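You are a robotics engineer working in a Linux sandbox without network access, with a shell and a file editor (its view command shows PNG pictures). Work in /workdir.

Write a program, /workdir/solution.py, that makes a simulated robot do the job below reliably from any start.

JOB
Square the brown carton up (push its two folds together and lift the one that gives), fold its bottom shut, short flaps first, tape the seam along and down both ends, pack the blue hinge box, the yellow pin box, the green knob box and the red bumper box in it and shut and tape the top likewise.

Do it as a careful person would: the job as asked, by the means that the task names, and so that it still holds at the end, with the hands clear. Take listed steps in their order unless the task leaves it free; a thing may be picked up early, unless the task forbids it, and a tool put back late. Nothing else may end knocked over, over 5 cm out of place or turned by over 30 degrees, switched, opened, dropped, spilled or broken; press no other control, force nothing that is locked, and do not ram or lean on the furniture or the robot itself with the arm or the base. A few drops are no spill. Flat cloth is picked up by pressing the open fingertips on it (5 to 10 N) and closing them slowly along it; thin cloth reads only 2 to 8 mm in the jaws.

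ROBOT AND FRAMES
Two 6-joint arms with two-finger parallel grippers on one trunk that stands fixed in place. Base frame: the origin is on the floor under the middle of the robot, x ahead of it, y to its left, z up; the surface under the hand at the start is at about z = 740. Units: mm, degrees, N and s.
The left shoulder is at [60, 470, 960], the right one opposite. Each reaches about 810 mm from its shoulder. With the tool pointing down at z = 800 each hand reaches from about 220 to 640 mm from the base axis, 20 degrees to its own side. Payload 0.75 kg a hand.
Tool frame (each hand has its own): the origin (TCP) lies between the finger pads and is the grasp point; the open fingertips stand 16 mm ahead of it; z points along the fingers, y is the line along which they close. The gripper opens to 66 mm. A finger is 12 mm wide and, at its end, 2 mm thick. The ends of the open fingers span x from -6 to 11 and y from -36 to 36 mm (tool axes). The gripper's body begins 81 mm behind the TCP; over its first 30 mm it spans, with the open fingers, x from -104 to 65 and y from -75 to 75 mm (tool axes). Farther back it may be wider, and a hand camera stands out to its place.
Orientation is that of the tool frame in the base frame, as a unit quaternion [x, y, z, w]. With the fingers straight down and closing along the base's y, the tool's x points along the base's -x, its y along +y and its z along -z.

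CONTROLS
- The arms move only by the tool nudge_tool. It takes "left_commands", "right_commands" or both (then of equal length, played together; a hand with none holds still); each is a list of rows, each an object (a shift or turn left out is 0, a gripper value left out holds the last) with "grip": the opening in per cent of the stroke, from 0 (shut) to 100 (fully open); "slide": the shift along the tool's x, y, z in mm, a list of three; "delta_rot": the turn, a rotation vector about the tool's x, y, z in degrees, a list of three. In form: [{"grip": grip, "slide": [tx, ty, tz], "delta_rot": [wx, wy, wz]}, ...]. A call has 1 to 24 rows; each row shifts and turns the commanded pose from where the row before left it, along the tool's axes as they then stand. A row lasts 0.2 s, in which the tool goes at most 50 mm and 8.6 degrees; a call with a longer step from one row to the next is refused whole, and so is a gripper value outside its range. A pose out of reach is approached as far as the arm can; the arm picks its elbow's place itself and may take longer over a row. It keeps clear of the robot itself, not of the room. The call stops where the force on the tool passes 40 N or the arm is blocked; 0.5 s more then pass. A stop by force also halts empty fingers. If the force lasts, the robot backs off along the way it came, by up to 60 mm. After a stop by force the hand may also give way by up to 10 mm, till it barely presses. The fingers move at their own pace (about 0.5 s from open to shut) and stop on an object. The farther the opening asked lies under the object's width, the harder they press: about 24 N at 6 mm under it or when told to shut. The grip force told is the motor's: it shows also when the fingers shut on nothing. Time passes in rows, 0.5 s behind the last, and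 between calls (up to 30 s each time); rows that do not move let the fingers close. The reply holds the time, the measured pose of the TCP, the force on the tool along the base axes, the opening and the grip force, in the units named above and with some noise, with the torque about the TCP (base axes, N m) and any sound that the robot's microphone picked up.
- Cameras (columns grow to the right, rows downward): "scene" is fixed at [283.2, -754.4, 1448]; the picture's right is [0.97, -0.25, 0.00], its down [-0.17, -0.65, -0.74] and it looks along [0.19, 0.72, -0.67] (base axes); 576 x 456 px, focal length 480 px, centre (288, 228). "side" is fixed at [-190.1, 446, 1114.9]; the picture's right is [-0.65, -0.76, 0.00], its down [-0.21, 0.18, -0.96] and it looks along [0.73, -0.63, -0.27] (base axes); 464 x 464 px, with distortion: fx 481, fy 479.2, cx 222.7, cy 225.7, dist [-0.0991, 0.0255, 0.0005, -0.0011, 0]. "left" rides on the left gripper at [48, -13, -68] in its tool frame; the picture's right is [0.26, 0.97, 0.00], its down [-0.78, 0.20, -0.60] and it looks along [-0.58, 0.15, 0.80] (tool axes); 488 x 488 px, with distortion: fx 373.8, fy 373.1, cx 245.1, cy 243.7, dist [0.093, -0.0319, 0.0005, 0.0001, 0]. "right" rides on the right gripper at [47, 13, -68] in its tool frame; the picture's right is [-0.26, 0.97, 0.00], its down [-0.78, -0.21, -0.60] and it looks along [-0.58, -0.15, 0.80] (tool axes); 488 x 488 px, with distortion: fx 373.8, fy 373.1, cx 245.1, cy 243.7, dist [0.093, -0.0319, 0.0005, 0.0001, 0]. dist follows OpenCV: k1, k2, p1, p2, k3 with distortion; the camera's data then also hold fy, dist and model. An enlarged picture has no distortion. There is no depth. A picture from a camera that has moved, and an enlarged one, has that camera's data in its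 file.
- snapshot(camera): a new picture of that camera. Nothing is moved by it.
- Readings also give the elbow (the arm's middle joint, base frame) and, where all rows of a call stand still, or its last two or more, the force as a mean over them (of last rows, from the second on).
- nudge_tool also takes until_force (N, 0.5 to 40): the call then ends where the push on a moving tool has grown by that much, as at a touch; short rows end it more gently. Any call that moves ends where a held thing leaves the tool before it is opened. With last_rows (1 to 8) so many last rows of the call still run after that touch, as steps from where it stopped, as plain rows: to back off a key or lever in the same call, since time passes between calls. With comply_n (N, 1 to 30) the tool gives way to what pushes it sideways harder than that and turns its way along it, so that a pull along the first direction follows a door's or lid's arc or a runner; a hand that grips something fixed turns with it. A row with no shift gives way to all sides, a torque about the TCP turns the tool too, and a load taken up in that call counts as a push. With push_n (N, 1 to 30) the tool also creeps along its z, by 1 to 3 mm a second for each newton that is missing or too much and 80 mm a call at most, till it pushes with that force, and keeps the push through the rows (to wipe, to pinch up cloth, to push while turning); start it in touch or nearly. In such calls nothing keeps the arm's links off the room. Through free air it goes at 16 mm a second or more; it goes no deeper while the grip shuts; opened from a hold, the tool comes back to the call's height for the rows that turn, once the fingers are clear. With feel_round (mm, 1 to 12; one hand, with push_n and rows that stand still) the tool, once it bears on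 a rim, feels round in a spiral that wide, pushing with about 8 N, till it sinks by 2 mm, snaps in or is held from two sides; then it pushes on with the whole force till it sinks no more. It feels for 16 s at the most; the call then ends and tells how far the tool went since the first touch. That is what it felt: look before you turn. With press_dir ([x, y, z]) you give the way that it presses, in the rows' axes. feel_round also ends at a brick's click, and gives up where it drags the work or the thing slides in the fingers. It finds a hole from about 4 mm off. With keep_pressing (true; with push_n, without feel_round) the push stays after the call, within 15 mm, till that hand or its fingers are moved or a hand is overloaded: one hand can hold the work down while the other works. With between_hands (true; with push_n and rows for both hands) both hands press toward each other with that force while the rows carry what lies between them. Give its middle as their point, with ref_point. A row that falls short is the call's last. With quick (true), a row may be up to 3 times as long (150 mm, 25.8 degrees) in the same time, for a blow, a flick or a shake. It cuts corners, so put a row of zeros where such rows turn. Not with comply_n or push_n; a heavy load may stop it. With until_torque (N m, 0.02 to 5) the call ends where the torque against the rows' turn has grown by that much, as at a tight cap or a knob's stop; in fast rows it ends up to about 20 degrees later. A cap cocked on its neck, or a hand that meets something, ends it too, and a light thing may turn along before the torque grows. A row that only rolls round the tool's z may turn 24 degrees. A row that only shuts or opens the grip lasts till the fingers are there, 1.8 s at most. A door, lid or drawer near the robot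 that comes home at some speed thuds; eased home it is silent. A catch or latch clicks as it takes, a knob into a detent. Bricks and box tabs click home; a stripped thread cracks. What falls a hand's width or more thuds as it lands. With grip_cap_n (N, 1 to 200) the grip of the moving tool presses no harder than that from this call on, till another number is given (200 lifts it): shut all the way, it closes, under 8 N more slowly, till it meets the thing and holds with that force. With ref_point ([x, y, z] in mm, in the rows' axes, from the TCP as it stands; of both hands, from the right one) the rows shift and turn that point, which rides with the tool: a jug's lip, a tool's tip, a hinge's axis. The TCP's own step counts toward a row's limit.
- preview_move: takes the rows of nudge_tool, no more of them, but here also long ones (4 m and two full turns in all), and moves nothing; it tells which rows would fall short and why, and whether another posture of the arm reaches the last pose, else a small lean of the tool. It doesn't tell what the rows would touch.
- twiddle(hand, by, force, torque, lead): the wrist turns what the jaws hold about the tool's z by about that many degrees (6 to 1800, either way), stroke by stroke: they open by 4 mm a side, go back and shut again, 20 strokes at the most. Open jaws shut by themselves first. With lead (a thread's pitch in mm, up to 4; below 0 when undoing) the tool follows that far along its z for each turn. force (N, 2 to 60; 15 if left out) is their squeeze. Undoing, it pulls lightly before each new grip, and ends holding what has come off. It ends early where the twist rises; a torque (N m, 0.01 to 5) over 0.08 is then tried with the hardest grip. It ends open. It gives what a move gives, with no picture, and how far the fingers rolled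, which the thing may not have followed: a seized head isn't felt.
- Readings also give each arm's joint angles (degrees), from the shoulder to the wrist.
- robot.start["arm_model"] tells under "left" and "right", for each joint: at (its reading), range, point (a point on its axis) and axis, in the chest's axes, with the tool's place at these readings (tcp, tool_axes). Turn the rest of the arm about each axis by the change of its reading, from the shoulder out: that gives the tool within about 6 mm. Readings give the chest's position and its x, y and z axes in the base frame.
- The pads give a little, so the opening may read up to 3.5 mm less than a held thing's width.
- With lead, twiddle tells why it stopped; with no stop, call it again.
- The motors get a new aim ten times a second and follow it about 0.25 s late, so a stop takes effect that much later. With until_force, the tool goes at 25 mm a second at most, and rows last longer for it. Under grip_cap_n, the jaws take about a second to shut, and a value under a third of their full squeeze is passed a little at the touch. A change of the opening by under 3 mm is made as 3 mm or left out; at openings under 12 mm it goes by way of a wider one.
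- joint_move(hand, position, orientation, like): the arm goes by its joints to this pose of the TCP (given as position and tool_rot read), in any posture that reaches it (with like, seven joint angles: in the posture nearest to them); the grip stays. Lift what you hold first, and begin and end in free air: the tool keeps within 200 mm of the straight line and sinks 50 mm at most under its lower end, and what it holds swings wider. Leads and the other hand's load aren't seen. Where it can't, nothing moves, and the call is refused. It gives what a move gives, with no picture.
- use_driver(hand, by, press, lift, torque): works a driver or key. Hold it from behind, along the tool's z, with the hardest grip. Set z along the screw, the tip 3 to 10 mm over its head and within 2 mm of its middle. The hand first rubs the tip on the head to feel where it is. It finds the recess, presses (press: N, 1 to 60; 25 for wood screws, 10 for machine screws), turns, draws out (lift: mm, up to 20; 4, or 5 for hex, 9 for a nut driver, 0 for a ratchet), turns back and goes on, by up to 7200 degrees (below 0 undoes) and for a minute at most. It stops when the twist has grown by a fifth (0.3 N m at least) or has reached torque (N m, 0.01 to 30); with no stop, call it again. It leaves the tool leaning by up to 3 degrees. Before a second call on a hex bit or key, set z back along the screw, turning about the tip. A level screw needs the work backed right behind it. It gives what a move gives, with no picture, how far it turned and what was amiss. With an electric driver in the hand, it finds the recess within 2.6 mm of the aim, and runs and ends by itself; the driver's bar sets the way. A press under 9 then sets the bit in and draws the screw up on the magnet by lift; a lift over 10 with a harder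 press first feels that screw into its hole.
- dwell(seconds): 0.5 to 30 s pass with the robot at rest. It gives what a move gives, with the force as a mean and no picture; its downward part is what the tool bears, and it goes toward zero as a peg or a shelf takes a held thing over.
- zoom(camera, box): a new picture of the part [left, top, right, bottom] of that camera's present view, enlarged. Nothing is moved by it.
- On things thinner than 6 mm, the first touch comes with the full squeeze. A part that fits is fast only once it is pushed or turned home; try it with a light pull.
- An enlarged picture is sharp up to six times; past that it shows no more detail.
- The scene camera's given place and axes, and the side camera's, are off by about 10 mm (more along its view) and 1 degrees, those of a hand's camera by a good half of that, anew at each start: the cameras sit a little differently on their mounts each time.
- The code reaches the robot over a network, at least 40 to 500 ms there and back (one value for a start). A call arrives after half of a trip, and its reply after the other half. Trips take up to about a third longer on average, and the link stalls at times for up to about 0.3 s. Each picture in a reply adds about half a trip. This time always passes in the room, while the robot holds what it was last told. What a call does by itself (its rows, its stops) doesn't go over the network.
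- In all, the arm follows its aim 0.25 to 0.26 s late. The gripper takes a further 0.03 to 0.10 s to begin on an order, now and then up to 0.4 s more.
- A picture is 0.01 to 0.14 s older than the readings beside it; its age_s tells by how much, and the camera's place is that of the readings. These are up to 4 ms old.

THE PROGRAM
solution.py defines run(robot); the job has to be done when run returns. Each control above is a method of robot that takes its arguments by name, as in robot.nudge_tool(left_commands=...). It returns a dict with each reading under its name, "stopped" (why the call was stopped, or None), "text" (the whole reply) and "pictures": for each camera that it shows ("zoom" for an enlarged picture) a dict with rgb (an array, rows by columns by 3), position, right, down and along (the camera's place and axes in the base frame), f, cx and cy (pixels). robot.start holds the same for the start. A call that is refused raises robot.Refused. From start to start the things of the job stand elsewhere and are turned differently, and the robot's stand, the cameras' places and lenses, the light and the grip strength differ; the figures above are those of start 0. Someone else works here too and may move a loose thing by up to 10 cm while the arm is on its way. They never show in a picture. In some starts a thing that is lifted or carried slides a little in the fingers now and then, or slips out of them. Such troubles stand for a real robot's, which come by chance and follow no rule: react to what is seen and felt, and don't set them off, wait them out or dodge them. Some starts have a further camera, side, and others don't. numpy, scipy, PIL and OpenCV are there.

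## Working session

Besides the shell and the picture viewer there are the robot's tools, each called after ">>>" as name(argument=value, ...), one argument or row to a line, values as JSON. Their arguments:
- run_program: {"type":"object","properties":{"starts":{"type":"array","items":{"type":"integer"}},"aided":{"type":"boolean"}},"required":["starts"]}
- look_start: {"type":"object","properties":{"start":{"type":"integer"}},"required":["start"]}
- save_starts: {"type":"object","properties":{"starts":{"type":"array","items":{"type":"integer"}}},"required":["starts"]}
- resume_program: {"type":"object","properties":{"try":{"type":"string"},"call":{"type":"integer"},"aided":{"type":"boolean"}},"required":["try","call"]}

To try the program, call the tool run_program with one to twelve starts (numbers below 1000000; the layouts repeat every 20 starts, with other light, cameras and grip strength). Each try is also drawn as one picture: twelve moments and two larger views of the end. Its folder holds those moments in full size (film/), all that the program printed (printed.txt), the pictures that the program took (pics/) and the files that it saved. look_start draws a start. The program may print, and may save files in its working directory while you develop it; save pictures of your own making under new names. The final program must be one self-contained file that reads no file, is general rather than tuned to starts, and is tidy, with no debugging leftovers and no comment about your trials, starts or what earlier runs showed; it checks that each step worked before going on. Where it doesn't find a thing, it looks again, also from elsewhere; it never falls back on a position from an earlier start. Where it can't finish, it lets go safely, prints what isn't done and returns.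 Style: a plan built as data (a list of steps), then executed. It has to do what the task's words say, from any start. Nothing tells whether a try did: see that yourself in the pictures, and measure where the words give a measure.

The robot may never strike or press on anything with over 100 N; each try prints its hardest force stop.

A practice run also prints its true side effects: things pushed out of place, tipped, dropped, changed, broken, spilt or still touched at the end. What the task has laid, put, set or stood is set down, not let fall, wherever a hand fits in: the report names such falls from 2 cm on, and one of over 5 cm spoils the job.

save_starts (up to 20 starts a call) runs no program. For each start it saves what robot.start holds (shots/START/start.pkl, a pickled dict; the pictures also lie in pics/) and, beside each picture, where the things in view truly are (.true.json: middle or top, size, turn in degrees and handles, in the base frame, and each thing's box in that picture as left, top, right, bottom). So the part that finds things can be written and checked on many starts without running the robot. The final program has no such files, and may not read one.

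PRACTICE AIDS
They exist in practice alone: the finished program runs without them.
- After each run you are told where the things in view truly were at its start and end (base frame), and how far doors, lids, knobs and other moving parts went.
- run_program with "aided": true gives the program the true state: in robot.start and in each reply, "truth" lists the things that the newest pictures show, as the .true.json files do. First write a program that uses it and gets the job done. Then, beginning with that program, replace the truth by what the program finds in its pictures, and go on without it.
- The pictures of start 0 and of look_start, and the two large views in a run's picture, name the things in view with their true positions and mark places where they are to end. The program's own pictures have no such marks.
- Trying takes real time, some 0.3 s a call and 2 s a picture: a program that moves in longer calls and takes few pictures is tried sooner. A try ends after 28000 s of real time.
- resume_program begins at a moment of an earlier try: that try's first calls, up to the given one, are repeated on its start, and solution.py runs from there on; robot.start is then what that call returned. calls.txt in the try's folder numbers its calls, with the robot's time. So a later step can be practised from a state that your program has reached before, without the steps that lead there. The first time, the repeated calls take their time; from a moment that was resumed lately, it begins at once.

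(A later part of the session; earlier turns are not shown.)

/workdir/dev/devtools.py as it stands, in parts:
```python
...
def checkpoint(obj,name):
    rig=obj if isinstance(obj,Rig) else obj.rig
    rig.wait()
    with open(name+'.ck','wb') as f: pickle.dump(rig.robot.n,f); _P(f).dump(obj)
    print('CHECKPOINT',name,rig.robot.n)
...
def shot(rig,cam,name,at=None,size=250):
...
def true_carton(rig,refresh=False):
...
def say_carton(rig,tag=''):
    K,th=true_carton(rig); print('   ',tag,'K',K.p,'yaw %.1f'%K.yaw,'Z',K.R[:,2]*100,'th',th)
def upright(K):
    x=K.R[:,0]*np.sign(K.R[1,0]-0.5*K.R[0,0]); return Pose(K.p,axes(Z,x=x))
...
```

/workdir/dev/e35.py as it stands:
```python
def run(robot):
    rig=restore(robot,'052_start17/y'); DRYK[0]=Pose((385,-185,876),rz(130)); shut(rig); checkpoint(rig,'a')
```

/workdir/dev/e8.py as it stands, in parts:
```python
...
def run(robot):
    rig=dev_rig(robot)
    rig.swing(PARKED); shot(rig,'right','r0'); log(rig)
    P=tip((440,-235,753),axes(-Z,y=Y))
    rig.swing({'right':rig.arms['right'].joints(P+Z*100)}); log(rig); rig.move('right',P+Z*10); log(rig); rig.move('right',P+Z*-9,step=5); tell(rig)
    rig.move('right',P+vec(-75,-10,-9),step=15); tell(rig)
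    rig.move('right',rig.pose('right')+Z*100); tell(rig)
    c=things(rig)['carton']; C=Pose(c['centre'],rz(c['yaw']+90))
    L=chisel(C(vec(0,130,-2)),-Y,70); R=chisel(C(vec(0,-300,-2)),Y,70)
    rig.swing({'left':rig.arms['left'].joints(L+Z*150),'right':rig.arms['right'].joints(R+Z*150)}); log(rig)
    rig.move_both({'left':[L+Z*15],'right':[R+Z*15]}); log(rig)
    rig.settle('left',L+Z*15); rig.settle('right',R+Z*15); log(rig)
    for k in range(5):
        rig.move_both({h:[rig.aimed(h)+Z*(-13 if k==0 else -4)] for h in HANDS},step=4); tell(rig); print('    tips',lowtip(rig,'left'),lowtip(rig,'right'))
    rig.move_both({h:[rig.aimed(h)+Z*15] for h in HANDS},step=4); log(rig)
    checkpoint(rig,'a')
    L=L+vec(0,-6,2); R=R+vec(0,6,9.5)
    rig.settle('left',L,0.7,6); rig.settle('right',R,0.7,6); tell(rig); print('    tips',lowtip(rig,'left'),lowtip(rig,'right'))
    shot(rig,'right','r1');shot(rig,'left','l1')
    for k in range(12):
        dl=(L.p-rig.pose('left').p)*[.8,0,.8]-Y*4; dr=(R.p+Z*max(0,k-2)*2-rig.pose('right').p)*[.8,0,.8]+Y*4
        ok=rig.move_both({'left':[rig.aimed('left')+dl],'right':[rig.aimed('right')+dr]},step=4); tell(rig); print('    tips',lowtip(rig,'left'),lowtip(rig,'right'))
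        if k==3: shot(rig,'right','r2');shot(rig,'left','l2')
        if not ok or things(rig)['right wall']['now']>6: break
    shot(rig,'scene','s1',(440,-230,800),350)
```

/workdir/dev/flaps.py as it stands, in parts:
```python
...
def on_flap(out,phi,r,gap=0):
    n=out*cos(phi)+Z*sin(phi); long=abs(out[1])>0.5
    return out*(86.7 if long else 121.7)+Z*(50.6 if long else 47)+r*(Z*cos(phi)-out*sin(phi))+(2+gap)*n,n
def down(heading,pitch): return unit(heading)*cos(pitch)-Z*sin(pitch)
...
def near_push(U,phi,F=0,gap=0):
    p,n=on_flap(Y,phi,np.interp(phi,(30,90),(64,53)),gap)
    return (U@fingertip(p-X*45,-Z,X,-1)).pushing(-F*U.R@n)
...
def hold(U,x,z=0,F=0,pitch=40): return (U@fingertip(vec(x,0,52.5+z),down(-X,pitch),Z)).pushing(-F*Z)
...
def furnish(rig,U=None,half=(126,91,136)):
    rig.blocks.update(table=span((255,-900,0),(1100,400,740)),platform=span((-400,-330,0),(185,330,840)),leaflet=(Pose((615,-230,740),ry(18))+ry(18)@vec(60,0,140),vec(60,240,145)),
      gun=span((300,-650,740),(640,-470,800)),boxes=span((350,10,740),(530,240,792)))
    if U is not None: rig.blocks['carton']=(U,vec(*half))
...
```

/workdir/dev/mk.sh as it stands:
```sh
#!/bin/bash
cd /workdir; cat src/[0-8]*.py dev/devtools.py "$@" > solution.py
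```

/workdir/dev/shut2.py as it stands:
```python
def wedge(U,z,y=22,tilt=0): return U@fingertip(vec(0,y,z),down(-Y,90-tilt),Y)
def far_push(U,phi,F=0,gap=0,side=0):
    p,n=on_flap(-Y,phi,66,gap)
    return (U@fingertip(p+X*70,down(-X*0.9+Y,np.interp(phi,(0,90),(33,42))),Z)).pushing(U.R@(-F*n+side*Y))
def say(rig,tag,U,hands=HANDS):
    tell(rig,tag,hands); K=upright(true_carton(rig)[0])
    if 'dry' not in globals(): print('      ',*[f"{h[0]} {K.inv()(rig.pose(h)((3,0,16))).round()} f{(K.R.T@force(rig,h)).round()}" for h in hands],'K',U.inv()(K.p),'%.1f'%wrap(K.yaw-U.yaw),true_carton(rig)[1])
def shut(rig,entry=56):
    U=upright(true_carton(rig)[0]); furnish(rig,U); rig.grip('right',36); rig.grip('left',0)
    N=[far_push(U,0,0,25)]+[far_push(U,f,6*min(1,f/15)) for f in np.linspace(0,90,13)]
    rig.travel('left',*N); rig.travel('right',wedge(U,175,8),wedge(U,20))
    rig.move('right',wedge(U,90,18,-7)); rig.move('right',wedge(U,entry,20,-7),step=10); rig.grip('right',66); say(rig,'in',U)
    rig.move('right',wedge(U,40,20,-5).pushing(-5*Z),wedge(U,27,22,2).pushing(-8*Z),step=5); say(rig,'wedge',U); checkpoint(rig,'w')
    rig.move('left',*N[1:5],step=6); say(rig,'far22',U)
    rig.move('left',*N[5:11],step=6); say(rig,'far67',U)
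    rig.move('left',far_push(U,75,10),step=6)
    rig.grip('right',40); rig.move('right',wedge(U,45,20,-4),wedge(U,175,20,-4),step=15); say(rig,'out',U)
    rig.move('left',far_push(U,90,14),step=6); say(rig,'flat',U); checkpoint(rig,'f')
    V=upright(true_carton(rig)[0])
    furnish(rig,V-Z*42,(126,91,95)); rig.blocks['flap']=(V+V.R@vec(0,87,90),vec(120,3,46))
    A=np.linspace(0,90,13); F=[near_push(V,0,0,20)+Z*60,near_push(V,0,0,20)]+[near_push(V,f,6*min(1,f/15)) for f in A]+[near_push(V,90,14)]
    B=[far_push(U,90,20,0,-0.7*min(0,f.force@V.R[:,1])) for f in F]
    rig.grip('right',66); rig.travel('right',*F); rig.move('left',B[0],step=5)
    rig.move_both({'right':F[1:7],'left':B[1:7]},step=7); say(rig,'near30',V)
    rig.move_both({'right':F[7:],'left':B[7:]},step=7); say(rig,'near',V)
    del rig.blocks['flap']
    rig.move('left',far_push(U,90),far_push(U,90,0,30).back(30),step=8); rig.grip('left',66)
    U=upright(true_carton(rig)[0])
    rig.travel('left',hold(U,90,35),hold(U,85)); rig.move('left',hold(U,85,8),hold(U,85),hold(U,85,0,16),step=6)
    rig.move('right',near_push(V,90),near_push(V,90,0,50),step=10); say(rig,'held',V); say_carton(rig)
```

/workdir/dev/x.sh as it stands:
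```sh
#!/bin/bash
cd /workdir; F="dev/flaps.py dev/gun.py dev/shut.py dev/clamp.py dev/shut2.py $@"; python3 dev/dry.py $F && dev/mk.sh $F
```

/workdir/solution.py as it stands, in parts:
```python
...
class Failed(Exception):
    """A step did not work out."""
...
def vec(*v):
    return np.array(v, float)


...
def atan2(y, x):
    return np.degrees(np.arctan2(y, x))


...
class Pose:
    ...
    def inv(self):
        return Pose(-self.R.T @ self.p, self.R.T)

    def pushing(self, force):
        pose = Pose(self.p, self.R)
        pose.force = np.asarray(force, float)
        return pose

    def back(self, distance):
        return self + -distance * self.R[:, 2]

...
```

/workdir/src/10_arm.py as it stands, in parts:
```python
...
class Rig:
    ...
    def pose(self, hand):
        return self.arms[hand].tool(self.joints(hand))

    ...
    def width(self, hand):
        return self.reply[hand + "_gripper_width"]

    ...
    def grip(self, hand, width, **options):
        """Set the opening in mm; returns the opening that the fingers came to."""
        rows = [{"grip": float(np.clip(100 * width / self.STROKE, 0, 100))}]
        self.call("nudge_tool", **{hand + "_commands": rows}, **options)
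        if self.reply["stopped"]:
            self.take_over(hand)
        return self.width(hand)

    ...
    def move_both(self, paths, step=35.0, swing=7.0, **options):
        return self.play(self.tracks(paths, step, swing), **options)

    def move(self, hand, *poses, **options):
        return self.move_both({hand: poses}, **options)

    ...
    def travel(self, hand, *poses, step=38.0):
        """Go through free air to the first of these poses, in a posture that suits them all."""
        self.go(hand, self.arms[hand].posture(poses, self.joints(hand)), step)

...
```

```bash
cd /workdir && python3 - <<'E'
s=open('dev/shut2.py').read()
i=s.index('def shut(')
s=s[:i]+'''
def fold(rig,hand,U,out,push,upto,F=7.,tipat=(3,0,16),other=None):
    phi=0.
    for i in range(14):
        goal=min(phi+20,upto)
        path=[push(f,F*min(1,f/10)) for f in np.linspace(phi,goal,4)[1:]]
        paths={hand:path}
        if other: paths[other[0]]=[other[1](p.force) for p in path]
        rig.move_both(paths,step=7)
        p=U.inv()(rig.pose(hand)(tipat)); now=atan2(86.7+2-p@out,p[2]-50.6)
        if 'dry' in globals(): now=goal
        else: print(f'     fold goal {goal:.0f} now {now:.0f} r {np.hypot(86.7-p@out,p[2]-50.6):.0f} F {F:.1f}',end=' '); say(rig,'',U,[hand])
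        if now>=upto-6: return
        F=float(np.clip(F+np.clip((goal-now-4)*0.15,-1,1.5),4,13))
        phi=max(now,0)
    raise Failed('flap')
def shut(rig,entry=56):
    U=upright(true_carton(rig)[0]); furnish(rig,U); rig.grip('right',36); rig.grip('left',0)
    N=[far_push(U,0,0,25)]+[far_push(U,f,6*min(1,f/15)) for f in np.linspace(0,90,13)]
    rig.travel('left',*N); rig.travel('right',wedge(U,175,8),wedge(U,20))
    rig.move('right',wedge(U,90,18,-7)); rig.move('right',wedge(U,entry,20,-7),step=10); rig.grip('right',66); say(rig,'in',U)
    rig.move('right',wedge(U,42,20,-5).pushing(-3*Z),wedge(U,31,22,0).pushing(-4*Z),step=5); say(rig,'wedge',U); checkpoint(rig,'w')
    rig.move('left',N[1],step=8)
    fold(rig,'left',U,-Y,lambda f,F:far_push(U,f,F),72)
    shot(rig,'side','s1',U.p+Z*80,200)
    rig.grip('right',40); rig.move('right',wedge(U,45,20,-4),wedge(U,175,20,-4),step=15); say(rig,'out',U)
    rig.move('left',far_push(U,90,14),step=6); say(rig,'flat',U); checkpoint(rig,'f')
    V=upright(true_carton(rig)[0])
    furnish(rig,V-Z*42,(126,91,95)); rig.blocks['flap']=(V+V.R@vec(0,87,90),vec(120,3,46))
    A=np.linspace(0,90,13); F=[near_push(V,0,0,20)+Z*60,near_push(V,0,0,20)]+[near_push(V,f,6*min(1,f/15)) for f in A]+[near_push(V,90,14)]
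    B=lambda f:far_push(U,90,20,0,-0.7*min(0,f@V.R[:,1]))
    rig.grip('right',66); rig.travel('right',*F); rig.move('left',B(0*Z),step=5); rig.move('right',*F[1:3],step=10)
    fold(rig,'right',V,Y,lambda f,F:near_push(V,f,F),90,6,(3,-34,16),('left',B)); rig.move_both({'right':F[-1:],'left':[B(0*Z)]},step=5); say(rig,'near',V)
    del rig.blocks['flap']
    rig.move('left',far_push(U,90),far_push(U,90,0,30).back(30),step=8); rig.grip('left',66)
    U=upright(true_carton(rig)[0])
    rig.travel('left',hold(U,90,35),hold(U,85)); rig.move('left',hold(U,85,8),hold(U,85),hold(U,85,0,16),step=6)
    rig.move('right',near_push(V,90),near_push(V,90,0,50),step=10); say(rig,'held',V); say_carton(rig)
'''
open('dev/shut2.py','w').write(s)
E
dev/x.sh dev/e35.py
```

```text
in l[-42, 37, 63, 123, -56, 80] m30 c99 s49 r[41, 19, 87, 0, 82, 1] m31 c72 s82
wedge r[41, 15, 97, 0, 68, 1] m47 c69 s68
out l[-53, 40, 63, 133, -48, 69] m31 c27 s48 r[41, 14, 70, 0, 100, 1] m27 c27 s76
flat l[-53, 41, 63, 135, -47, 68] m29 c73 s47
near l[-53, 41, 63, 135, -47, 68] m29 c52 s47 r[35, 17, 89, 0, 74, 85] m28 c-11 s74
held l[-71, 33, 80, 40, 25, 129] m29 c40 s1 r[35, 15, 82, 0, 82, 85] m44 c83 s74
```

>>> resume_program(
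  try="052_start17",
  call=58,
  aided=true,
)

```text
start 17: the program crashed; ended at 192 s after 34 calls; force stops 0; side effects: spares carton is still touched; spares carton back bottom is still touched; spares carton right bottom is still touched; spares carton front bottom is still touched; picture: runs/055_start17/film.png
truly, at the start (base frame, mm): brown carton middle [440.0, -150.0, 742.0], turned -90.0 degrees; blue hinge box middle [395.0, 180.0, 769.0], turned -90.0 degrees; brown carton inside top [395.0, -150.0, 828.0], turned -90.0 degrees; yellow pin box middle [395.0, 65.0, 764.0], turned -90.0 degrees; green knob box middle [485.0, 180.0, 769.0], turned -90.0 degrees; red bumper box middle [485.0, 65.0, 761.0], turned -90.0 degrees; spares board middle [440.0, 125.0, 744.0], turned -90.0 degrees; brown carton left bottom flap middle [350.0, -115.0, 749.0], turned to 0.0 degrees (shut 90.0, open 0.0); brown carton front bottom flap middle [346.0, -150.0, 742.0], turned to 0.0 degrees (shut 90.0, open 0.0); brown carton left wall middle [440.0, -115.0, 749.0], turned to 2.0 degrees (shut 90.0, open 0.0); brown carton back bottom flap middle [346.0, -320.0, 752.0], turned to 0.0 degrees (shut 90.0, open 0.0); brown carton back wall middle [440.0, -320.0, 752.0], turned to 178.0 degrees (shut 90.0, open 0.0); brown carton right bottom flap middle [350.0, -355.0, 745.0], turned to -0.0 degrees (shut 90.0, open 0.0); brown carton left top flap middle [530.0, -115.0, 749.0], turned to 0.0 degrees (shut 90.0, open 0.0); brown carton front top flap middle [534.0, -150.0, 742.0], turned to 0.0 degrees (shut 90.0, open 0.0); brown carton right wall middle [440.0, -355.0, 745.0], turned to 2.0 degrees (shut 90.0, open 0.0)
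truly, at the end (base frame, mm): brown carton middle [371.0, -287.0, 876.0], turned 14.0 degrees; blue hinge box middle [395.0, 180.0, 769.0], turned -90.0 degrees; yellow pin box middle [395.0, 65.0, 764.0], turned -90.0 degrees; green knob box middle [485.0, 180.0, 769.0], turned -90.0 degrees; red bumper box middle [485.0, 65.0, 761.0], turned -90.0 degrees; brown carton back bottom flap middle [336.0, -125.0, 970.0], turned to 10.2 degrees (shut 90.0, open 0.0); brown carton right bottom flap middle [429.0, -183.0, 921.0], turned to 93.4 degrees (shut 90.0, open 0.0); brown carton front bottom flap middle [371.0, -285.0, 970.0], turned to 2.4 degrees (shut 90.0, open 0.0); brown carton right wall middle [471.0, -173.0, 876.0], turned to 88.6 degrees (shut 90.0, open 0.0); brown carton back wall middle [334.0, -118.0, 876.0], turned to 91.4 degrees (shut 90.0, open 0.0); brown carton left bottom flap middle [275.0, -223.0, 935.0], turned to 74.2 degrees (shut 90.0, open 0.0); brown carton front top flap middle [372.0, -288.0, 783.0], turned to -1.7 degrees (shut 90.0, open 0.0); brown carton right top flap middle [471.0, -173.0, 787.0], turned to -0.0 degrees (shut 90.0, open 0.0); brown carton back top flap middle [334.0, -119.0, 783.0], turned to 1.9 degrees (shut 90.0, open 0.0); brown carton left wall middle [234.0, -232.0, 876.0], turned to 88.6 degrees (shut 90.0, open 0.0); brown carton left top flap middle [234.0, -232.0, 787.0], turned to 0.0 degrees (shut 90.0, open 0.0)
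truly, parts that move: brown carton left bottom flap turns from 90 (shut) to 0 (open) degrees: 0 at the start, 0 to 99 on the way, 74.2 at the end; brown carton front bottom flap turns from 90 (shut) to 0 (open) degrees: 0 at the start, -0.1 to 5.7 on the way, 2.4 at the end; brown carton left wall turns from 90 (shut) to 0 (open) degrees: 2 at the start, 2 to 92.2 on the way, 88.6 at the end; brown carton back bottom flap turns from 90 (shut) to 0 (open) degrees: 0 at the start, 0 to 17.4 on the way, 10.2 at the end; brown carton back wall turns from 90 (shut) to 0 (open) degrees: 178 at the start, 87.8 to 178 on the way, 91.4 at the end; brown carton right bottom flap turns from 90 (shut) to 0 (open) degrees: -0 at the start, -0 to 107.2 on the way, 93.4 at the end; brown carton left top flap turns from 90 (shut) to 0 (open) degrees: 0 at the start, 0 to 0 on the way, 0 at the end; brown carton front top flap turns from 90 (shut) to 0 (open) degrees: 0 at the start, -1.7 to 4.1 on the way, -1.7 at the end
 51.] f[ 2. -3.  2.] r [  2. -22. 175.] f[-0. -2. -0.] K [-20.5  35.9   0. ] 41.9 89.4
#79 flat L e[-8,6,-32] f[-1,5,0] w0.0 R e[2,-3,1] f[1,3,-2] w40.4 | [359,-313,876] y-9.0 t90 lb74 rb78
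       l [  39. -108.   19.] f[ 2. -5.  0.] r [  2. -22. 176.] f[-1. -3. -2.] K [-20.5  35.9   0. ] 41.9 89.4
CHECKPOINT f 80
     fold goal 20 now 26 r 65 F 6.0 #85  R e[-2,7,-2] f[1,3,-1] w66.0 | [361,-296,876] y3.0 t90 lb74 rb78
       r [-49.  52. 110.] f[-1. -3. -1.] K [ 17.2 -15.4   0. ] 11.8 88.4
     fold goal 46 now 44 r 60 F 5.0 #86  R e[4,-3,0] f[-2,3,-4] w66.0 | [371,-294,876] y13.0 t90 fb6 lb74 rb78
       r [-57.  53.  95.] f[ 1. -4. -4.] K [ 23.2 -15.   -0. ] 21.9 89.1
     fold goal 64 now 59 r 49 F 4.8 #87  R e[6,-10,-2] f[1,6,-5] w66.0 | [373,-291,876] y13.0 t90 fb5 lb74 rb78
       r [-58.  55.  76.] f[-3. -6. -5.] K [ 22.8 -17.6  -0. ] 22.7 89.1
     fold goal 79 now 75 r 43 F 4.8 #88  R e[6,-13,-2] f[1,6,-5] w66.0 | [373,-290,876] y14.0 t90 lb74 rb78
       r [-58.  57.  61.] f[-2. -6. -5.] K [ 22.9 -18.4  -0. ] 22.9 88.8
     fold goal 90 now 89 r 42 F 4.8 #89  R e[6,-12,-2] f[-1,4,-3] w66.0 | [372,-289,876] y14.0 t90 lb74 rb88
       r [-58.  58.  51.] f[ 0. -4. -3.] K [ 23.7 -19.5  -0. ] 23.2 88.5
#90 near L e[-8,14,-55] f[-1,2,4] w0.0 R e[5,-12,-6] f[-3,3,-8] w66.0 | [372,-289,876] y14.0 t90 lb74 rb93
       l [-23. -96.  -4.] f[ 0. -2.  4.] r [-58.  58.  47.] f[ 2. -4. -8.] K [ 23.9 -19.7  -0. ] 23.2 88.4
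Traceback (most recent call last):
  File "solution.py", line 962, in run
    rig=restore(robot,'052_start17/y'); DRYK[0]=Pose((385,-185,876),rz(130)); shut(rig); checkpoint(rig,'a')
                                                                              ~~~~^^^^^
  File "solution.py", line 959, in shut
    rig.travel('left',hold(U,90,35),hold(U,85)); rig.move('left',hold(U,85,8),hold(U,85),hold(U,85,0,16),step=6)
    ~~~~~~~~~~^^^^^^^^^^^^^^^^^^^^^^^^^^^^^^^^^
  File "solution.py", line 479, in travel
    self.go(hand, self.arms[hand].posture(poses, self.joints(hand)), step)
                  ~~~~~~~~~~~~~~~~~~~~~~~^^^^^^^^^^^^^^^^^^^^^^^^^^
  File "solution.py", line 250, in posture
    raise Failed(f"the {self.name} hand cannot reach {poses[0].p.round()}")
<run_path>.Failed: the left hand cannot reach [ 252. -228.  972.]
```

```bash
cd /workdir && head -32 runs/055_start17/printed.txt | cut -c1-170
```

```text
#66 in L e[-1,2,0] f[1,-2,0] w0.0 R e[1,-1,1] f[0,1,-1] w62.9 | [322,-245,876] y-51.0 t90 lb73 rb78
       l [  77. -115.  116.] f[-2.  0. -0.] r [ 4. 20. 57.] f[ 1. -0. -1.] K [-5.   0.2  0. ] 0.0 87.7
#67 wedge L e[-1,2,0] f[1,-2,0] w0.0 R e[0,-2,-2] f[3,3,-6] w57.8 | [319,-249,879] y-50.0 t90 lb92 rb98
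       l [  75. -120.  114.] f[-2.  0. -0.] r [ 3. 18. 26.] f[ 0. -4. -6.] K [-5.1  5.   2.9] 0.7 87.9
CHECKPOINT w 68
     fold goal 20 now 21 r 68 F 7.0 #70  L e[-1,-2,2] f[-7,0,-3] w0.0 | [319,-253,886] y-49.0 t89 bb15 lb97 rb107
       l [ 73. -74. 104.] f[ 4.  6. -3.] K [-6.1  7.7 11. ] 1.9 88.1
     fold goal 41 now 26 r 58 F 6.3 #71  L e[16,8,1] f[-7,-4,-6] w0.0 | [320,-255,885] y-48.0 t88 bb16 lb98 rb107
       l [ 67. -75.  91.] f[ 1.  8. -6.] K [-5.1  8.3 11.7] 3.2 88.8
     fold goal 46 now 37 r 55 F 7.8 #72  L e[13,6,-2] f[-7,-4,-6] w0.0 | [329,-263,881] y-41.0 t85 bb17 lb99 rb107
       l [ 55. -75.  83.] f[ 2.  7. -6.] K [-1.3  8.5 12.4] 10.2 92.2
     fold goal 57 now 43 r 42 F 8.6 #73  L e[22,14,-6] f[-6,-8,-6] w0.0 | [328,-264,881] y-41.0 t85 bb17 lb99 rb107
       l [ 55. -80.  71.] f[-1. 10. -6.] K [-1.5  9.8 11.8] 10.3 92.2
     fold goal 63 now 49 r 35 F 10.1 #74  L e[27,17,-8] f[-8,-6,-7] w0.0 | [328,-265,880] y-41.0 t85 bb17 lb99 rb107
       l [ 53. -83.  63.] f[ 3. 10. -7.] K [-1.8 10.7 11.2] 10.5 92.2
     fold goal 69 now 87 r 38 F 11.5 #75  L e[17,14,-22] f[-5,-6,-4] w0.0 | [336,-283,876] y-30.0 t89 bb8 lb98 rb102
       l [ 47. -91.  51.] f[ 2.  8. -4.] K [-5.6 20.   2. ] 20.8 92.2
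#78 out L e[-22,-6,-24] f[-1,3,2] w0.0 R e[2,-4,0] f[1,2,0] w40.4 | [359,-313,876] y-9.0 t90 lb74 rb78
       l [ 48. -98.  51.] f[ 2. -3.  2.] r [  2. -22. 175.] f[-0. -2. -0.] K [-20.5  35.9   0. ] 41.9 89.4
#79 flat L e[-8,6,-32] f[-1,5,0] w0.0 R e[2,-3,1] f[1,3,-2] w40.4 | [359,-313,876] y-9.0 t90 lb74 rb78
       l [  39. -108.   19.] f[ 2. -5.  0.] r [  2. -22. 176.] f[-1. -3. -2.] K [-20.5  35.9   0. ] 41.9 89.4
CHECKPOINT f 80
     fold goal 20 now 26 r 65 F 6.0 #85  R e[-2,7,-2] f[1,3,-1] w66.0 | [361,-296,876] y3.0 t90 lb74 rb78
       r [-49.  52. 110.] f[-1. -3. -1.] K [ 17.2 -15.4   0. ] 11.8 88.4
     fold goal 46 now 44 r 60 F 5.0 #86  R e[4,-3,0] f[-2,3,-4] w66.0 | [371,-294,876] y13.0 t90 fb6 lb74 rb78
       r [-57.  53.  95.] f[ 1. -4. -4.] K [ 23.2 -15.   -0. ] 21.9 89.1
     fold goal 64 now 59 r 49 F 4.8 #87  R e[6,-10,-2] f[1,6,-5] w66.0 | [373,-291,876] y13.0 t90 fb5 lb74 rb78
       r [-58.  55.  76.] f[-3. -6. -5.] K [ 22.8 -17.6  -0. ] 22.7 89.1
     fold goal 79 now 75 r 43 F 4.8 #88  R e[6,-13,-2] f[1,6,-5] w66.0 | [373,-290,876] y14.0 t90 lb74 rb78
       r [-58.  57.  61.] f[-2. -6. -5.] K [ 22.9 -18.4  -0. ] 22.9 88.8
     fold goal 90 now 89 r 42 F 4.8 #89  R e[6,-12,-2] f[-1,4,-3] w66.0 | [372,-289,876] y14.0 t90 lb74 rb88
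       r [-58.  58.  51.] f[ 0. -4. -3.] K [ 23.7 -19.5  -0. ] 23.2 88.5
```

View /workdir/runs/055_start17/s1.png

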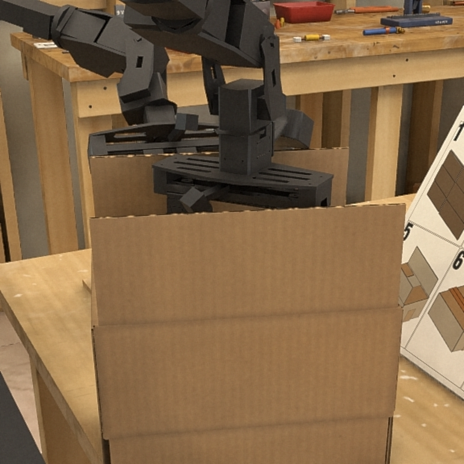

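```bash
cd /workdir && python3 - <<'E'
s=open('dev/shut2.py').read()
s=s.replace("""p+X*70,down(-X*0.9+Y,np.interp(phi,(0,90),(33,42))),Z)).pushing(U.R@(-F*n+side*Y))""","""p+X*55,down(-X*0.9+Y,np.interp(phi,(0,90),(33,42))),Z)).pushing(U.R@(-F*on_flap(-Y,min(90,phi+15),0)[1]+side*Y))""")
s=s.replace("wedge(U,90,18,-7)); rig.move('right',wedge(U,entry,20,-7),step=10)","wedge(U,90,0,8)); rig.move('right',wedge(U,entry,2,8),step=10)")
s=s.replace("wedge(U,175,8),wedge(U,20))","wedge(U,175,0,8),wedge(U,20))")
s=s.replace("rig.move('right',wedge(U,42,20,-5).pushing(-3*Z),wedge(U,31,22,0).pushing(-4*Z),step=5);","rig.move('right',wedge(U,42,2,8).pushing(-3*Z),wedge(U,33,2,8).pushing(-3*Z),step=5); say(rig,'down',U); rig.grip('right',rig.width('right')+3);")
s=s.replace("wedge(U,45,20,-4),wedge(U,175,20,-4)","wedge(U,45,4,8),wedge(U,175,4,8)")
s=s.replace("far_push(U,f,F),72)","far_push(U,f,F),66)")
s=s.replace("    shot(rig,'side','s1',U.p+Z*80,200)\n","    rig.move('left',far_push(U,68,0).pushing(-8*Z),step=5); say(rig,'rest',U)\n")
s=s.replace("raise Failed('flap')","raise Failed('flap')").replace("range(14)","range(7)")
open('dev/shut2.py','w').write(s)
E
dev/x.sh dev/e35.py
```

```text
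in l[-42, 41, 57, 124, -58, 77] m29 c99 s50 r[41, 12, 97, 0, 63, 1] m37 c80 s63
down r[41, 13, 99, 0, 59, 1] m57 c75 s59
wedge
rest l[-52, 43, 57, 135, -51, 66] m27 c14 s51
out r[41, 8, 79, 0, 85, 1] m42 c23 s61
flat l[-53, 45, 57, 136, -49, 65] m25 c58 s49
near l[-53, 45, 57, 136, -49, 65] m25 c39 s49 r[35, 17, 89, 0, 74, 85] m36 c-11 s74
held l[-71, 33, 80, 40, 25, 129] m25 c36 s1 r[35, 15, 82, 0, 82, 85] m44 c83 s74
```

>>> resume_program(
  try="052_start17",
  call=58,
  aided=true,
)

```text
start 17: the program crashed; ended at 166 s after 19 calls; force stops 0; side effects: spares carton back bottom is still touched; spares carton left bottom is still touched; spares carton right bottom is still touched; picture: runs/056_start17/film.png
truly, at the start (base frame, mm): brown carton middle [440.0, -150.0, 742.0], turned -90.0 degrees; blue hinge box middle [395.0, 180.0, 769.0], turned -90.0 degrees; brown carton inside top [395.0, -150.0, 828.0], turned -90.0 degrees; yellow pin box middle [395.0, 65.0, 764.0], turned -90.0 degrees; green knob box middle [485.0, 180.0, 769.0], turned -90.0 degrees; red bumper box middle [485.0, 65.0, 761.0], turned -90.0 degrees; spares board middle [440.0, 125.0, 744.0], turned -90.0 degrees; brown carton left bottom flap middle [350.0, -115.0, 749.0], turned to 0.0 degrees (shut 90.0, open 0.0); brown carton front bottom flap middle [346.0, -150.0, 742.0], turned to 0.0 degrees (shut 90.0, open 0.0); brown carton left wall middle [440.0, -115.0, 749.0], turned to 2.0 degrees (shut 90.0, open 0.0); brown carton back bottom flap middle [346.0, -320.0, 752.0], turned to 0.0 degrees (shut 90.0, open 0.0); brown carton back wall middle [440.0, -320.0, 752.0], turned to 178.0 degrees (shut 90.0, open 0.0); brown carton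 right bottom flap middle [350.0, -355.0, 745.0], turned to -0.0 degrees (shut 90.0, open 0.0); brown carton left top flap middle [530.0, -115.0, 749.0], turned to 0.0 degrees (shut 90.0, open 0.0); brown carton front top flap middle [534.0, -150.0, 742.0], turned to 0.0 degrees (shut 90.0, open 0.0); brown carton right wall middle [440.0, -355.0, 745.0], turned to 2.0 degrees (shut 90.0, open 0.0)
truly, at the end (base frame, mm): brown carton middle [326.0, -260.0, 876.0], turned -44.0 degrees; blue hinge box middle [395.0, 180.0, 769.0], turned -90.0 degrees; brown carton inside top [386.0, -197.0, 921.0], turned -44.0 degrees; yellow pin box middle [395.0, 65.0, 764.0], turned -90.0 degrees; green knob box middle [485.0, 180.0, 769.0], turned -90.0 degrees; red bumper box middle [485.0, 65.0, 761.0], turned -90.0 degrees; brown carton back bottom flap middle [422.0, -156.0, 955.0], turned to 49.3 degrees (shut 90.0, open 0.0); brown carton right bottom flap middle [442.0, -251.0, 917.0], turned to 98.2 degrees (shut 90.0, open 0.0); brown carton left bottom flap middle [329.0, -141.0, 920.0], turned to 93.8 degrees (shut 90.0, open 0.0); brown carton back wall middle [444.0, -133.0, 876.0], turned to 89.3 degrees (shut 90.0, open 0.0); brown carton front bottom flap middle [326.0, -260.0, 970.0], turned to -0.1 degrees (shut 90.0, open 0.0); brown carton right wall middle [473.0, -280.0, 876.0], turned to 90.7 degrees (shut 90.0, open 0.0); brown carton left wall middle [297.0, -112.0, 876.0], turned to 90.7 degrees (shut 90.0, open 0.0); brown carton front top flap middle [327.0, -259.0, 783.0], turned to 1.7 degrees (shut 90.0, open 0.0); brown carton back top flap middle [444.0, -133.0, 783.0], turned to 0.1 degrees (shut 90.0, open 0.0); brown carton right top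 flap middle [473.0, -281.0, 787.0], turned to -0.0 degrees (shut 90.0, open 0.0)
truly, parts that move: brown carton left bottom flap turns from 90 (shut) to 0 (open) degrees: 0 at the start, 0 to 93.8 on the way, 93.8 at the end; brown carton front bottom flap turns from 90 (shut) to 0 (open) degrees: 0 at the start, -0.1 to 0 on the way, -0.1 at the end; brown carton left wall turns from 90 (shut) to 0 (open) degrees: 2 at the start, 2 to 90.7 on the way, 90.7 at the end; brown carton back bottom flap turns from 90 (shut) to 0 (open) degrees: 0 at the start, -0.1 to 49.3 on the way, 49.3 at the end; brown carton back wall turns from 90 (shut) to 0 (open) degrees: 178 at the start, 89.3 to 178 on the way, 89.3 at the end; brown carton right bottom flap turns from 90 (shut) to 0 (open) degrees: -0 at the start, -0 to 98.2 on the way, 98.2 at the end; brown carton left top flap turns from 90 (shut) to 0 (open) degrees: 0 at the start, 0 to 0 on the way, 0 at the end; brown carton front top flap turns from 90 (shut) to 0 (open) degrees: 0 at the start, 0 to 1.7 on the way, 1.7 at the end
  2. 56.] f[ 1. -1. -1.] K [-5.   0.2  0. ] 0.0 87.7
#67 down L e[0,0,5] f[3,-4,-3] w0.0 R e[1,-1,-1] f[0,1,-3] w55.7 | [322,-244,876] y-51.0 t90 rb94
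       l [  59. -114.  122.] f[-5.  0. -3.] r [ 2.  2. 32.] f[ 1. -1. -3.] K [-4.3 -0.4  0. ] 0.0 87.7
#68 wedge L e[0,1,5] f[3,-4,-3] w0.0 R e[1,-2,-3] f[1,2,-2] w55.5 | [321,-245,876] y-51.0 t90 lb91 rb95
       l [  60. -115.  122.] f[-5.  0. -3.] r [ 3.  2. 30.] f[ 1. -1. -2.] K [-4.5  0.8  0. ] -0.1 87.7
CHECKPOINT w 69
     fold goal 20 now 17 r 63 F 7.0 #71  L e[4,2,-1] f[-7,-2,-3] w0.0 | [319,-247,876] y-51.0 t90 bb15 lb92 rb97
       l [ 58. -74. 111.] f[ 3.  6. -3.] K [-4.2  3.6  0.7] 0.3 87.9
     fold goal 37 now 26 r 54 F 6.9 #72  L e[14,7,-5] f[-5,-5,-5] w0.0 | [323,-254,876] y-47.0 t90 bb19 lb92 rb97
       l [ 50. -74. 100.] f[-1.  7. -5.] K [-3.4  5.3 -0. ] 4.4 89.5
     fold goal 46 now 28 r 48 F 7.9 #73  L e[21,13,-4] f[-5,-7,-8] w0.0 | [323,-255,876] y-47.0 t90 bb20 lb93 rb97
       l [ 50. -75.  93.] f[-2.  8. -8.] K [-3.8  5.7  0. ] 4.5 89.5
     fold goal 48 now 34 r 46 F 9.4 #74  L e[20,12,-6] f[-7,-4,-8] w0.0 | [324,-257,876] y-45.0 t90 bb23 lb93 rb98
       l [ 48. -74.  90.] f[ 2.  8. -8.] K [-3.4  6.3  0. ] 5.9 90.1
     fold goal 54 now 45 r 49 F 10.9 #75  L e[15,10,-5] f[-5,-5,-8] w0.0 | [326,-260,876] y-44.0 t90 bb34 lb94 rb98
       l [ 49. -67.  86.] f[ 1.  7. -8.] K [-3.9  7.2 -0. ] 7.2 90.7
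     fold goal 65 now 56 r 51 F 11.6 #76  L e[15,9,0] f[-3,-5,-12] w0.0 | [326,-260,876] y-44.0 t90 bb49 lb94 rb98
       l [ 49. -60.  80.] f[ -1.   5. -12.] K [-3.9  7.2 -0. ] 7.2 90.7
     fold goal 66 now 56 r 51 F 12.4 #77  L e[16,10,1] f[-3,-5,-12] w0.0 | [326,-260,876] y-44.0 t90 bb49 lb94 rb98
       l [ 49. -60.  80.] f[ -1.   6. -12.] K [-3.6  7.4  0. ] 7.3 90.7
Traceback (most recent call last):
  File "solution.py", line 962, in run
    rig=restore(robot,'052_start17/y'); DRYK[0]=Pose((385,-185,876),rz(130)); shut(rig); checkpoint(rig,'a')
                                                                              ~~~~^^^^^
  File "solution.py", line 946, in shut
    fold(rig,'left',U,-Y,lambda f,F:far_push(U,f,F),66)
    ~~~~^^^^^^^^^^^^^^^^^^^^^^^^^^^^^^^^^^^^^^^^^^^^^^^
  File "solution.py", line 938, in fold
    raise Failed('flap')
<run_path>.Failed: flap
```

```bash
cd /workdir && python3 - <<'E'
s=open('dev/shut2.py').read()
s=s.replace("on_flap(-Y,phi,66,gap)","on_flap(-Y,phi,72,gap)").replace("min(90,phi+15)","phi")
s=s.replace("wedge(U,90,0,8)","wedge(U,90,10,4)").replace("wedge(U,entry,2,8)","wedge(U,entry,11,4)").replace("wedge(U,175,0,8)","wedge(U,175,6,4)")
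s=s.replace("wedge(U,42,2,8)","wedge(U,42,11,4)").replace("wedge(U,33,2,8)","wedge(U,33,11,4)").replace("wedge(U,45,4,8),wedge(U,175,4,8)","wedge(U,45,14,4),wedge(U,175,14,4)")
s=s.replace("phi+20,upto","phi+15,upto+4").replace("range(7)","range(12)").replace("(goal-now-4)*0.15","(goal-now-2)*0.15").replace("upto-6","upto-3")
s=s.replace("far_push(U,f,F),66)","far_push(U,f,F),68)").replace("far_push(U,68,0).pushing(-8*Z)","far_push(U,70,0).pushing(-8*Z)")
s=s.replace("near_push(V,f,F),90,6","near_push(V,f,F),86,7")
open('dev/shut2.py','w').write(s)
E
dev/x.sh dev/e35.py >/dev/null
```

```text
(no output)
```

>>> resume_program(
  try="052_start17",
  call=58,
  aided=true,
)

```text
start 17: the program crashed; ended at 171 s after 24 calls; force stops 0; side effects: spares carton back bottom is still touched; spares carton left bottom is still touched; spares carton right bottom is still touched; picture: runs/057_start17/film.png
truly, at the start (base frame, mm): brown carton middle [440.0, -150.0, 742.0], turned -90.0 degrees; blue hinge box middle [395.0, 180.0, 769.0], turned -90.0 degrees; brown carton inside top [395.0, -150.0, 828.0], turned -90.0 degrees; yellow pin box middle [395.0, 65.0, 764.0], turned -90.0 degrees; green knob box middle [485.0, 180.0, 769.0], turned -90.0 degrees; red bumper box middle [485.0, 65.0, 761.0], turned -90.0 degrees; spares board middle [440.0, 125.0, 744.0], turned -90.0 degrees; brown carton left bottom flap middle [350.0, -115.0, 749.0], turned to 0.0 degrees (shut 90.0, open 0.0); brown carton front bottom flap middle [346.0, -150.0, 742.0], turned to 0.0 degrees (shut 90.0, open 0.0); brown carton left wall middle [440.0, -115.0, 749.0], turned to 2.0 degrees (shut 90.0, open 0.0); brown carton back bottom flap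 middle [346.0, -320.0, 752.0], turned to 0.0 degrees (shut 90.0, open 0.0); brown carton back wall middle [440.0, -320.0, 752.0], turned to 178.0 degrees (shut 90.0, open 0.0); brown carton right bottom flap middle [350.0, -355.0, 745.0], turned to -0.0 degrees (shut 90.0, open 0.0); brown carton left top flap middle [530.0, -115.0, 749.0], turned to 0.0 degrees (shut 90.0, open 0.0); brown carton front top flap middle [534.0, -150.0, 742.0], turned to 0.0 degrees (shut 90.0, open 0.0); brown carton right wall middle [440.0, -355.0, 745.0], turned to 2.0 degrees (shut 90.0, open 0.0)
truly, at the end (base frame, mm): brown carton middle [321.0, -253.0, 876.0], turned -48.0 degrees; blue hinge box middle [395.0, 180.0, 769.0], turned -90.0 degrees; brown carton inside top [386.0, -195.0, 921.0], turned -48.0 degrees; yellow pin box middle [395.0, 65.0, 764.0], turned -90.0 degrees; green knob box middle [485.0, 180.0, 769.0], turned -90.0 degrees; red bumper box middle [485.0, 65.0, 761.0], turned -90.0 degrees; brown carton back bottom flap middle [426.0, -163.0, 951.0], turned to 56.0 degrees (shut 90.0, open 0.0); brown carton left bottom flap middle [334.0, -137.0, 919.0], turned to 95.8 degrees (shut 90.0, open 0.0); brown carton right bottom flap middle [440.0, -255.0, 916.0], turned to 99.7 degrees (shut 90.0, open 0.0); brown carton front bottom flap middle [321.0, -253.0, 970.0], turned to -0.1 degrees (shut 90.0, open 0.0); brown carton back wall middle [452.0, -139.0, 876.0], turned to 90.8 degrees (shut 90.0, open 0.0); brown carton left wall middle [306.0, -105.0, 876.0], turned to 89.2 degrees (shut 90.0, open 0.0); brown carton right wall middle [468.0, -287.0, 876.0], turned to 89.2 degrees (shut 90.0, open 0.0); brown carton front top flap middle [322.0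, -252.0, 783.0], turned to 2.6 degrees (shut 90.0, open 0.0); brown carton back top flap middle [452.0, -140.0, 783.0], turned to 0.5 degrees (shut 90.0, open 0.0); brown carton right top flap middle [467.0, -287.0, 787.0], turned to -0.0 degrees (shut 90.0, open 0.0)
truly, parts that move: brown carton left bottom flap turns from 90 (shut) to 0 (open) degrees: 0 at the start, 0 to 95.8 on the way, 95.8 at the end; brown carton front bottom flap turns from 90 (shut) to 0 (open) degrees: 0 at the start, -0.1 to 0 on the way, -0.1 at the end; brown carton left wall turns from 90 (shut) to 0 (open) degrees: 2 at the start, 2 to 89.2 on the way, 89.2 at the end; brown carton back bottom flap turns from 90 (shut) to 0 (open) degrees: 0 at the start, -0.1 to 56 on the way, 56 at the end; brown carton back wall turns from 90 (shut) to 0 (open) degrees: 178 at the start, 90.8 to 178 on the way, 90.8 at the end; brown carton right bottom flap turns from 90 (shut) to 0 (open) degrees: -0 at the start, -0 to 99.7 on the way, 99.7 at the end; brown carton left top flap turns from 90 (shut) to 0 (open) degrees: 0 at the start, 0 to 0 on the way, 0 at the end; brown carton front top flap turns from 90 (shut) to 0 (open) degrees: 0 at the start, -0.3 to 3.3 on the way, 2.6 at the end
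 y-49.0 t90 bb36 lb93 rb97
       l [ 55. -51. 107.] f[ 1.  5. -5.] K [-5.   5.8  0. ] 2.3 88.4
     fold goal 54 now 50 r 73 F 7.0 #74  L e[3,0,4] f[-6,2,-6] w0.0 | [321,-252,876] y-48.0 t90 bb48 lb93 rb97
       l [ 55. -40.  99.] f[ 6.  3. -6.] K [-4.4  5.5 -0. ] 2.7 88.5
     fold goal 65 now 54 r 73 F 7.4 #75  L e[6,2,11] f[-3,-4,-14] w0.0 | [321,-252,876] y-48.0 t90 bb53 lb93 rb97
       l [ 55. -37.  95.] f[ -1.   5. -14.] K [-4.   5.1 -0. ] 2.9 88.6
     fold goal 69 now 54 r 73 F 8.7 #76  L e[7,3,15] f[-3,-5,-15] w0.0 | [321,-252,876] y-48.0 t90 bb53 lb94 rb98
       l [ 55. -36.  94.] f[ -2.   5. -15.] K [-4.   5.1 -0. ] 2.9 88.6
     fold goal 69 now 55 r 73 F 10.2 #77  L e[7,4,15] f[-4,-3,-16] w0.0 | [321,-252,876] y-48.0 t90 bb54 lb94 rb98
       l [ 55. -36.  94.] f[  0.   5. -16.] K [-3.9  5.4  0. ] 3.0 88.7
     fold goal 70 now 55 r 73 F 11.7 #78  L e[7,4,15] f[-7,2,-17] w0.0 | [321,-252,876] y-48.0 t90 bb54 lb95 rb98
       l [ 56. -36.  93.] f[  6.   4. -17.] K [-4.1  5.3  0. ] 2.9 88.8
     fold goal 70 now 56 r 73 F 13.0 #79  L e[6,3,15] f[-4,-5,-19] w0.0 | [321,-253,876] y-48.0 t90 bb55 lb95 rb99
       l [ 56. -35.  93.] f[ -2.   6. -19.] K [-4.4  5.8  0. ] 2.9 89.0
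     fold goal 71 now 56 r 73 F 13.0 #80  L e[7,3,16] f[-4,-4,-18] w0.0 | [321,-253,876] y-48.0 t90 bb56 lb96 rb99
       l [ 56. -35.  92.] f[ -0.   6. -18.] K [-4.4  5.8  0. ] 2.8 89.1
     fold goal 71 now 56 r 73 F 13.0 #81  L e[6,3,16] f[-2,-8,-18] w0.0 | [321,-253,876] y-48.0 t90 bb56 lb96 rb100
       l [ 56. -35.  92.] f[ -4.   7. -18.] K [-4.3  5.9  0. ] 2.8 89.1
     fold goal 71 now 56 r 73 F 13.0 #82  L e[6,3,16] f[-4,-4,-18] w0.0 | [321,-253,876] y-48.0 t90 bb56 lb96 rb100
       l [ 56. -35.  92.] f[  0.   6. -18.] K [-4.3  5.9  0. ] 2.7 89.2
Traceback (most recent call last):
  File "solution.py", line 962, in run
    rig=restore(robot,'052_start17/y'); DRYK[0]=Pose((385,-185,876),rz(130)); shut(rig); checkpoint(rig,'a')
                                                                              ~~~~^^^^^
  File "solution.py", line 946, in shut
    fold(rig,'left',U,-Y,lambda f,F:far_push(U,f,F),68)
    ~~~~^^^^^^^^^^^^^^^^^^^^^^^^^^^^^^^^^^^^^^^^^^^^^^^
  File "solution.py", line 938, in fold
    raise Failed('flap')
<run_path>.Failed: flap
```

```bash
cd /workdir && head -14 runs/057_start17/printed.txt | cut -c1-170; ls runs/057_start17/film
```

```text
#66 in L e[0,0,6] f[1,-2,0] w0.0 R e[1,-2,0] f[-1,1,1] w62.5 | [322,-246,876] y-51.0 t90 lb74 rb78
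       l [  60. -115.  129.] f[-2.  0. -0.] r [ 4. 11. 56.] f[1. 0. 1.] K [-5.6  0.6  0. ] 0.5 87.7
#67 down L e[0,0,6] f[1,-2,-1] w0.0 R e[2,-2,0] f[0,1,-3] w56.6 | [323,-246,876] y-51.0 t90 rb93
       l [  59. -114.  129.] f[-2.  0. -1.] r [ 3. 11. 33.] f[ 1. -0. -3.] K [-5.5 -0.3  0. ] 0.7 87.7
#68 wedge L e[1,0,6] f[1,-2,-1] w0.0 R e[2,-2,-2] f[-1,1,-2] w56.6 | [323,-246,876] y-51.0 t90 rb94
       l [  60. -115.  129.] f[-3.  0. -1.] r [ 3. 11. 31.] f[ 1.  0. -2.] K [-5.6  0.3 -0. ] 0.5 87.7
CHECKPOINT w 69
     fold goal 15 now 20 r 75 F 7.0 #71  L e[-5,-4,1] f[-4,-3,-3] w0.0 | [321,-251,876] y-49.0 t89 bb16 lb93 rb97
       l [ 57. -70. 120.] f[ 0.  6. -3.] K [-4.9  4.3  1.8] 2.3 88.4
     fold goal 35 now 31 r 73 F 6.0 #72  L e[4,0,3] f[-4,-4,-4] w0.0 | [321,-252,876] y-49.0 t89 bb27 lb93 rb97
       l [ 55. -58. 113.] f[-0.  6. -4.] K [-4.8  5.2  1. ] 2.3 88.4
     fold goal 46 now 39 r 72 F 6.3 #73  L e[6,2,5] f[-5,-3,-5] w0.0 | [320,-252,876] y-49.0 t90 bb36 lb93 rb97
       l [ 55. -51. 107.] f[ 1.  5. -5.] K [-5.   5.8  0. ] 2.3 88.4
     fold goal 54 now 50 r 73 F 7.0 #74  L e[3,0,4] f[-6,2,-6] w0.0 | [321,-252,876] y-48.0 t90 bb48 lb93 rb97
00_133s.png
01_133s.png
02_143s.png
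03_143s.png
04_152s.png
05_152s.png
06_160s.png
07_160s.png
08_170s.png
09_170s.png
10_171s.png
11_171s.png
```

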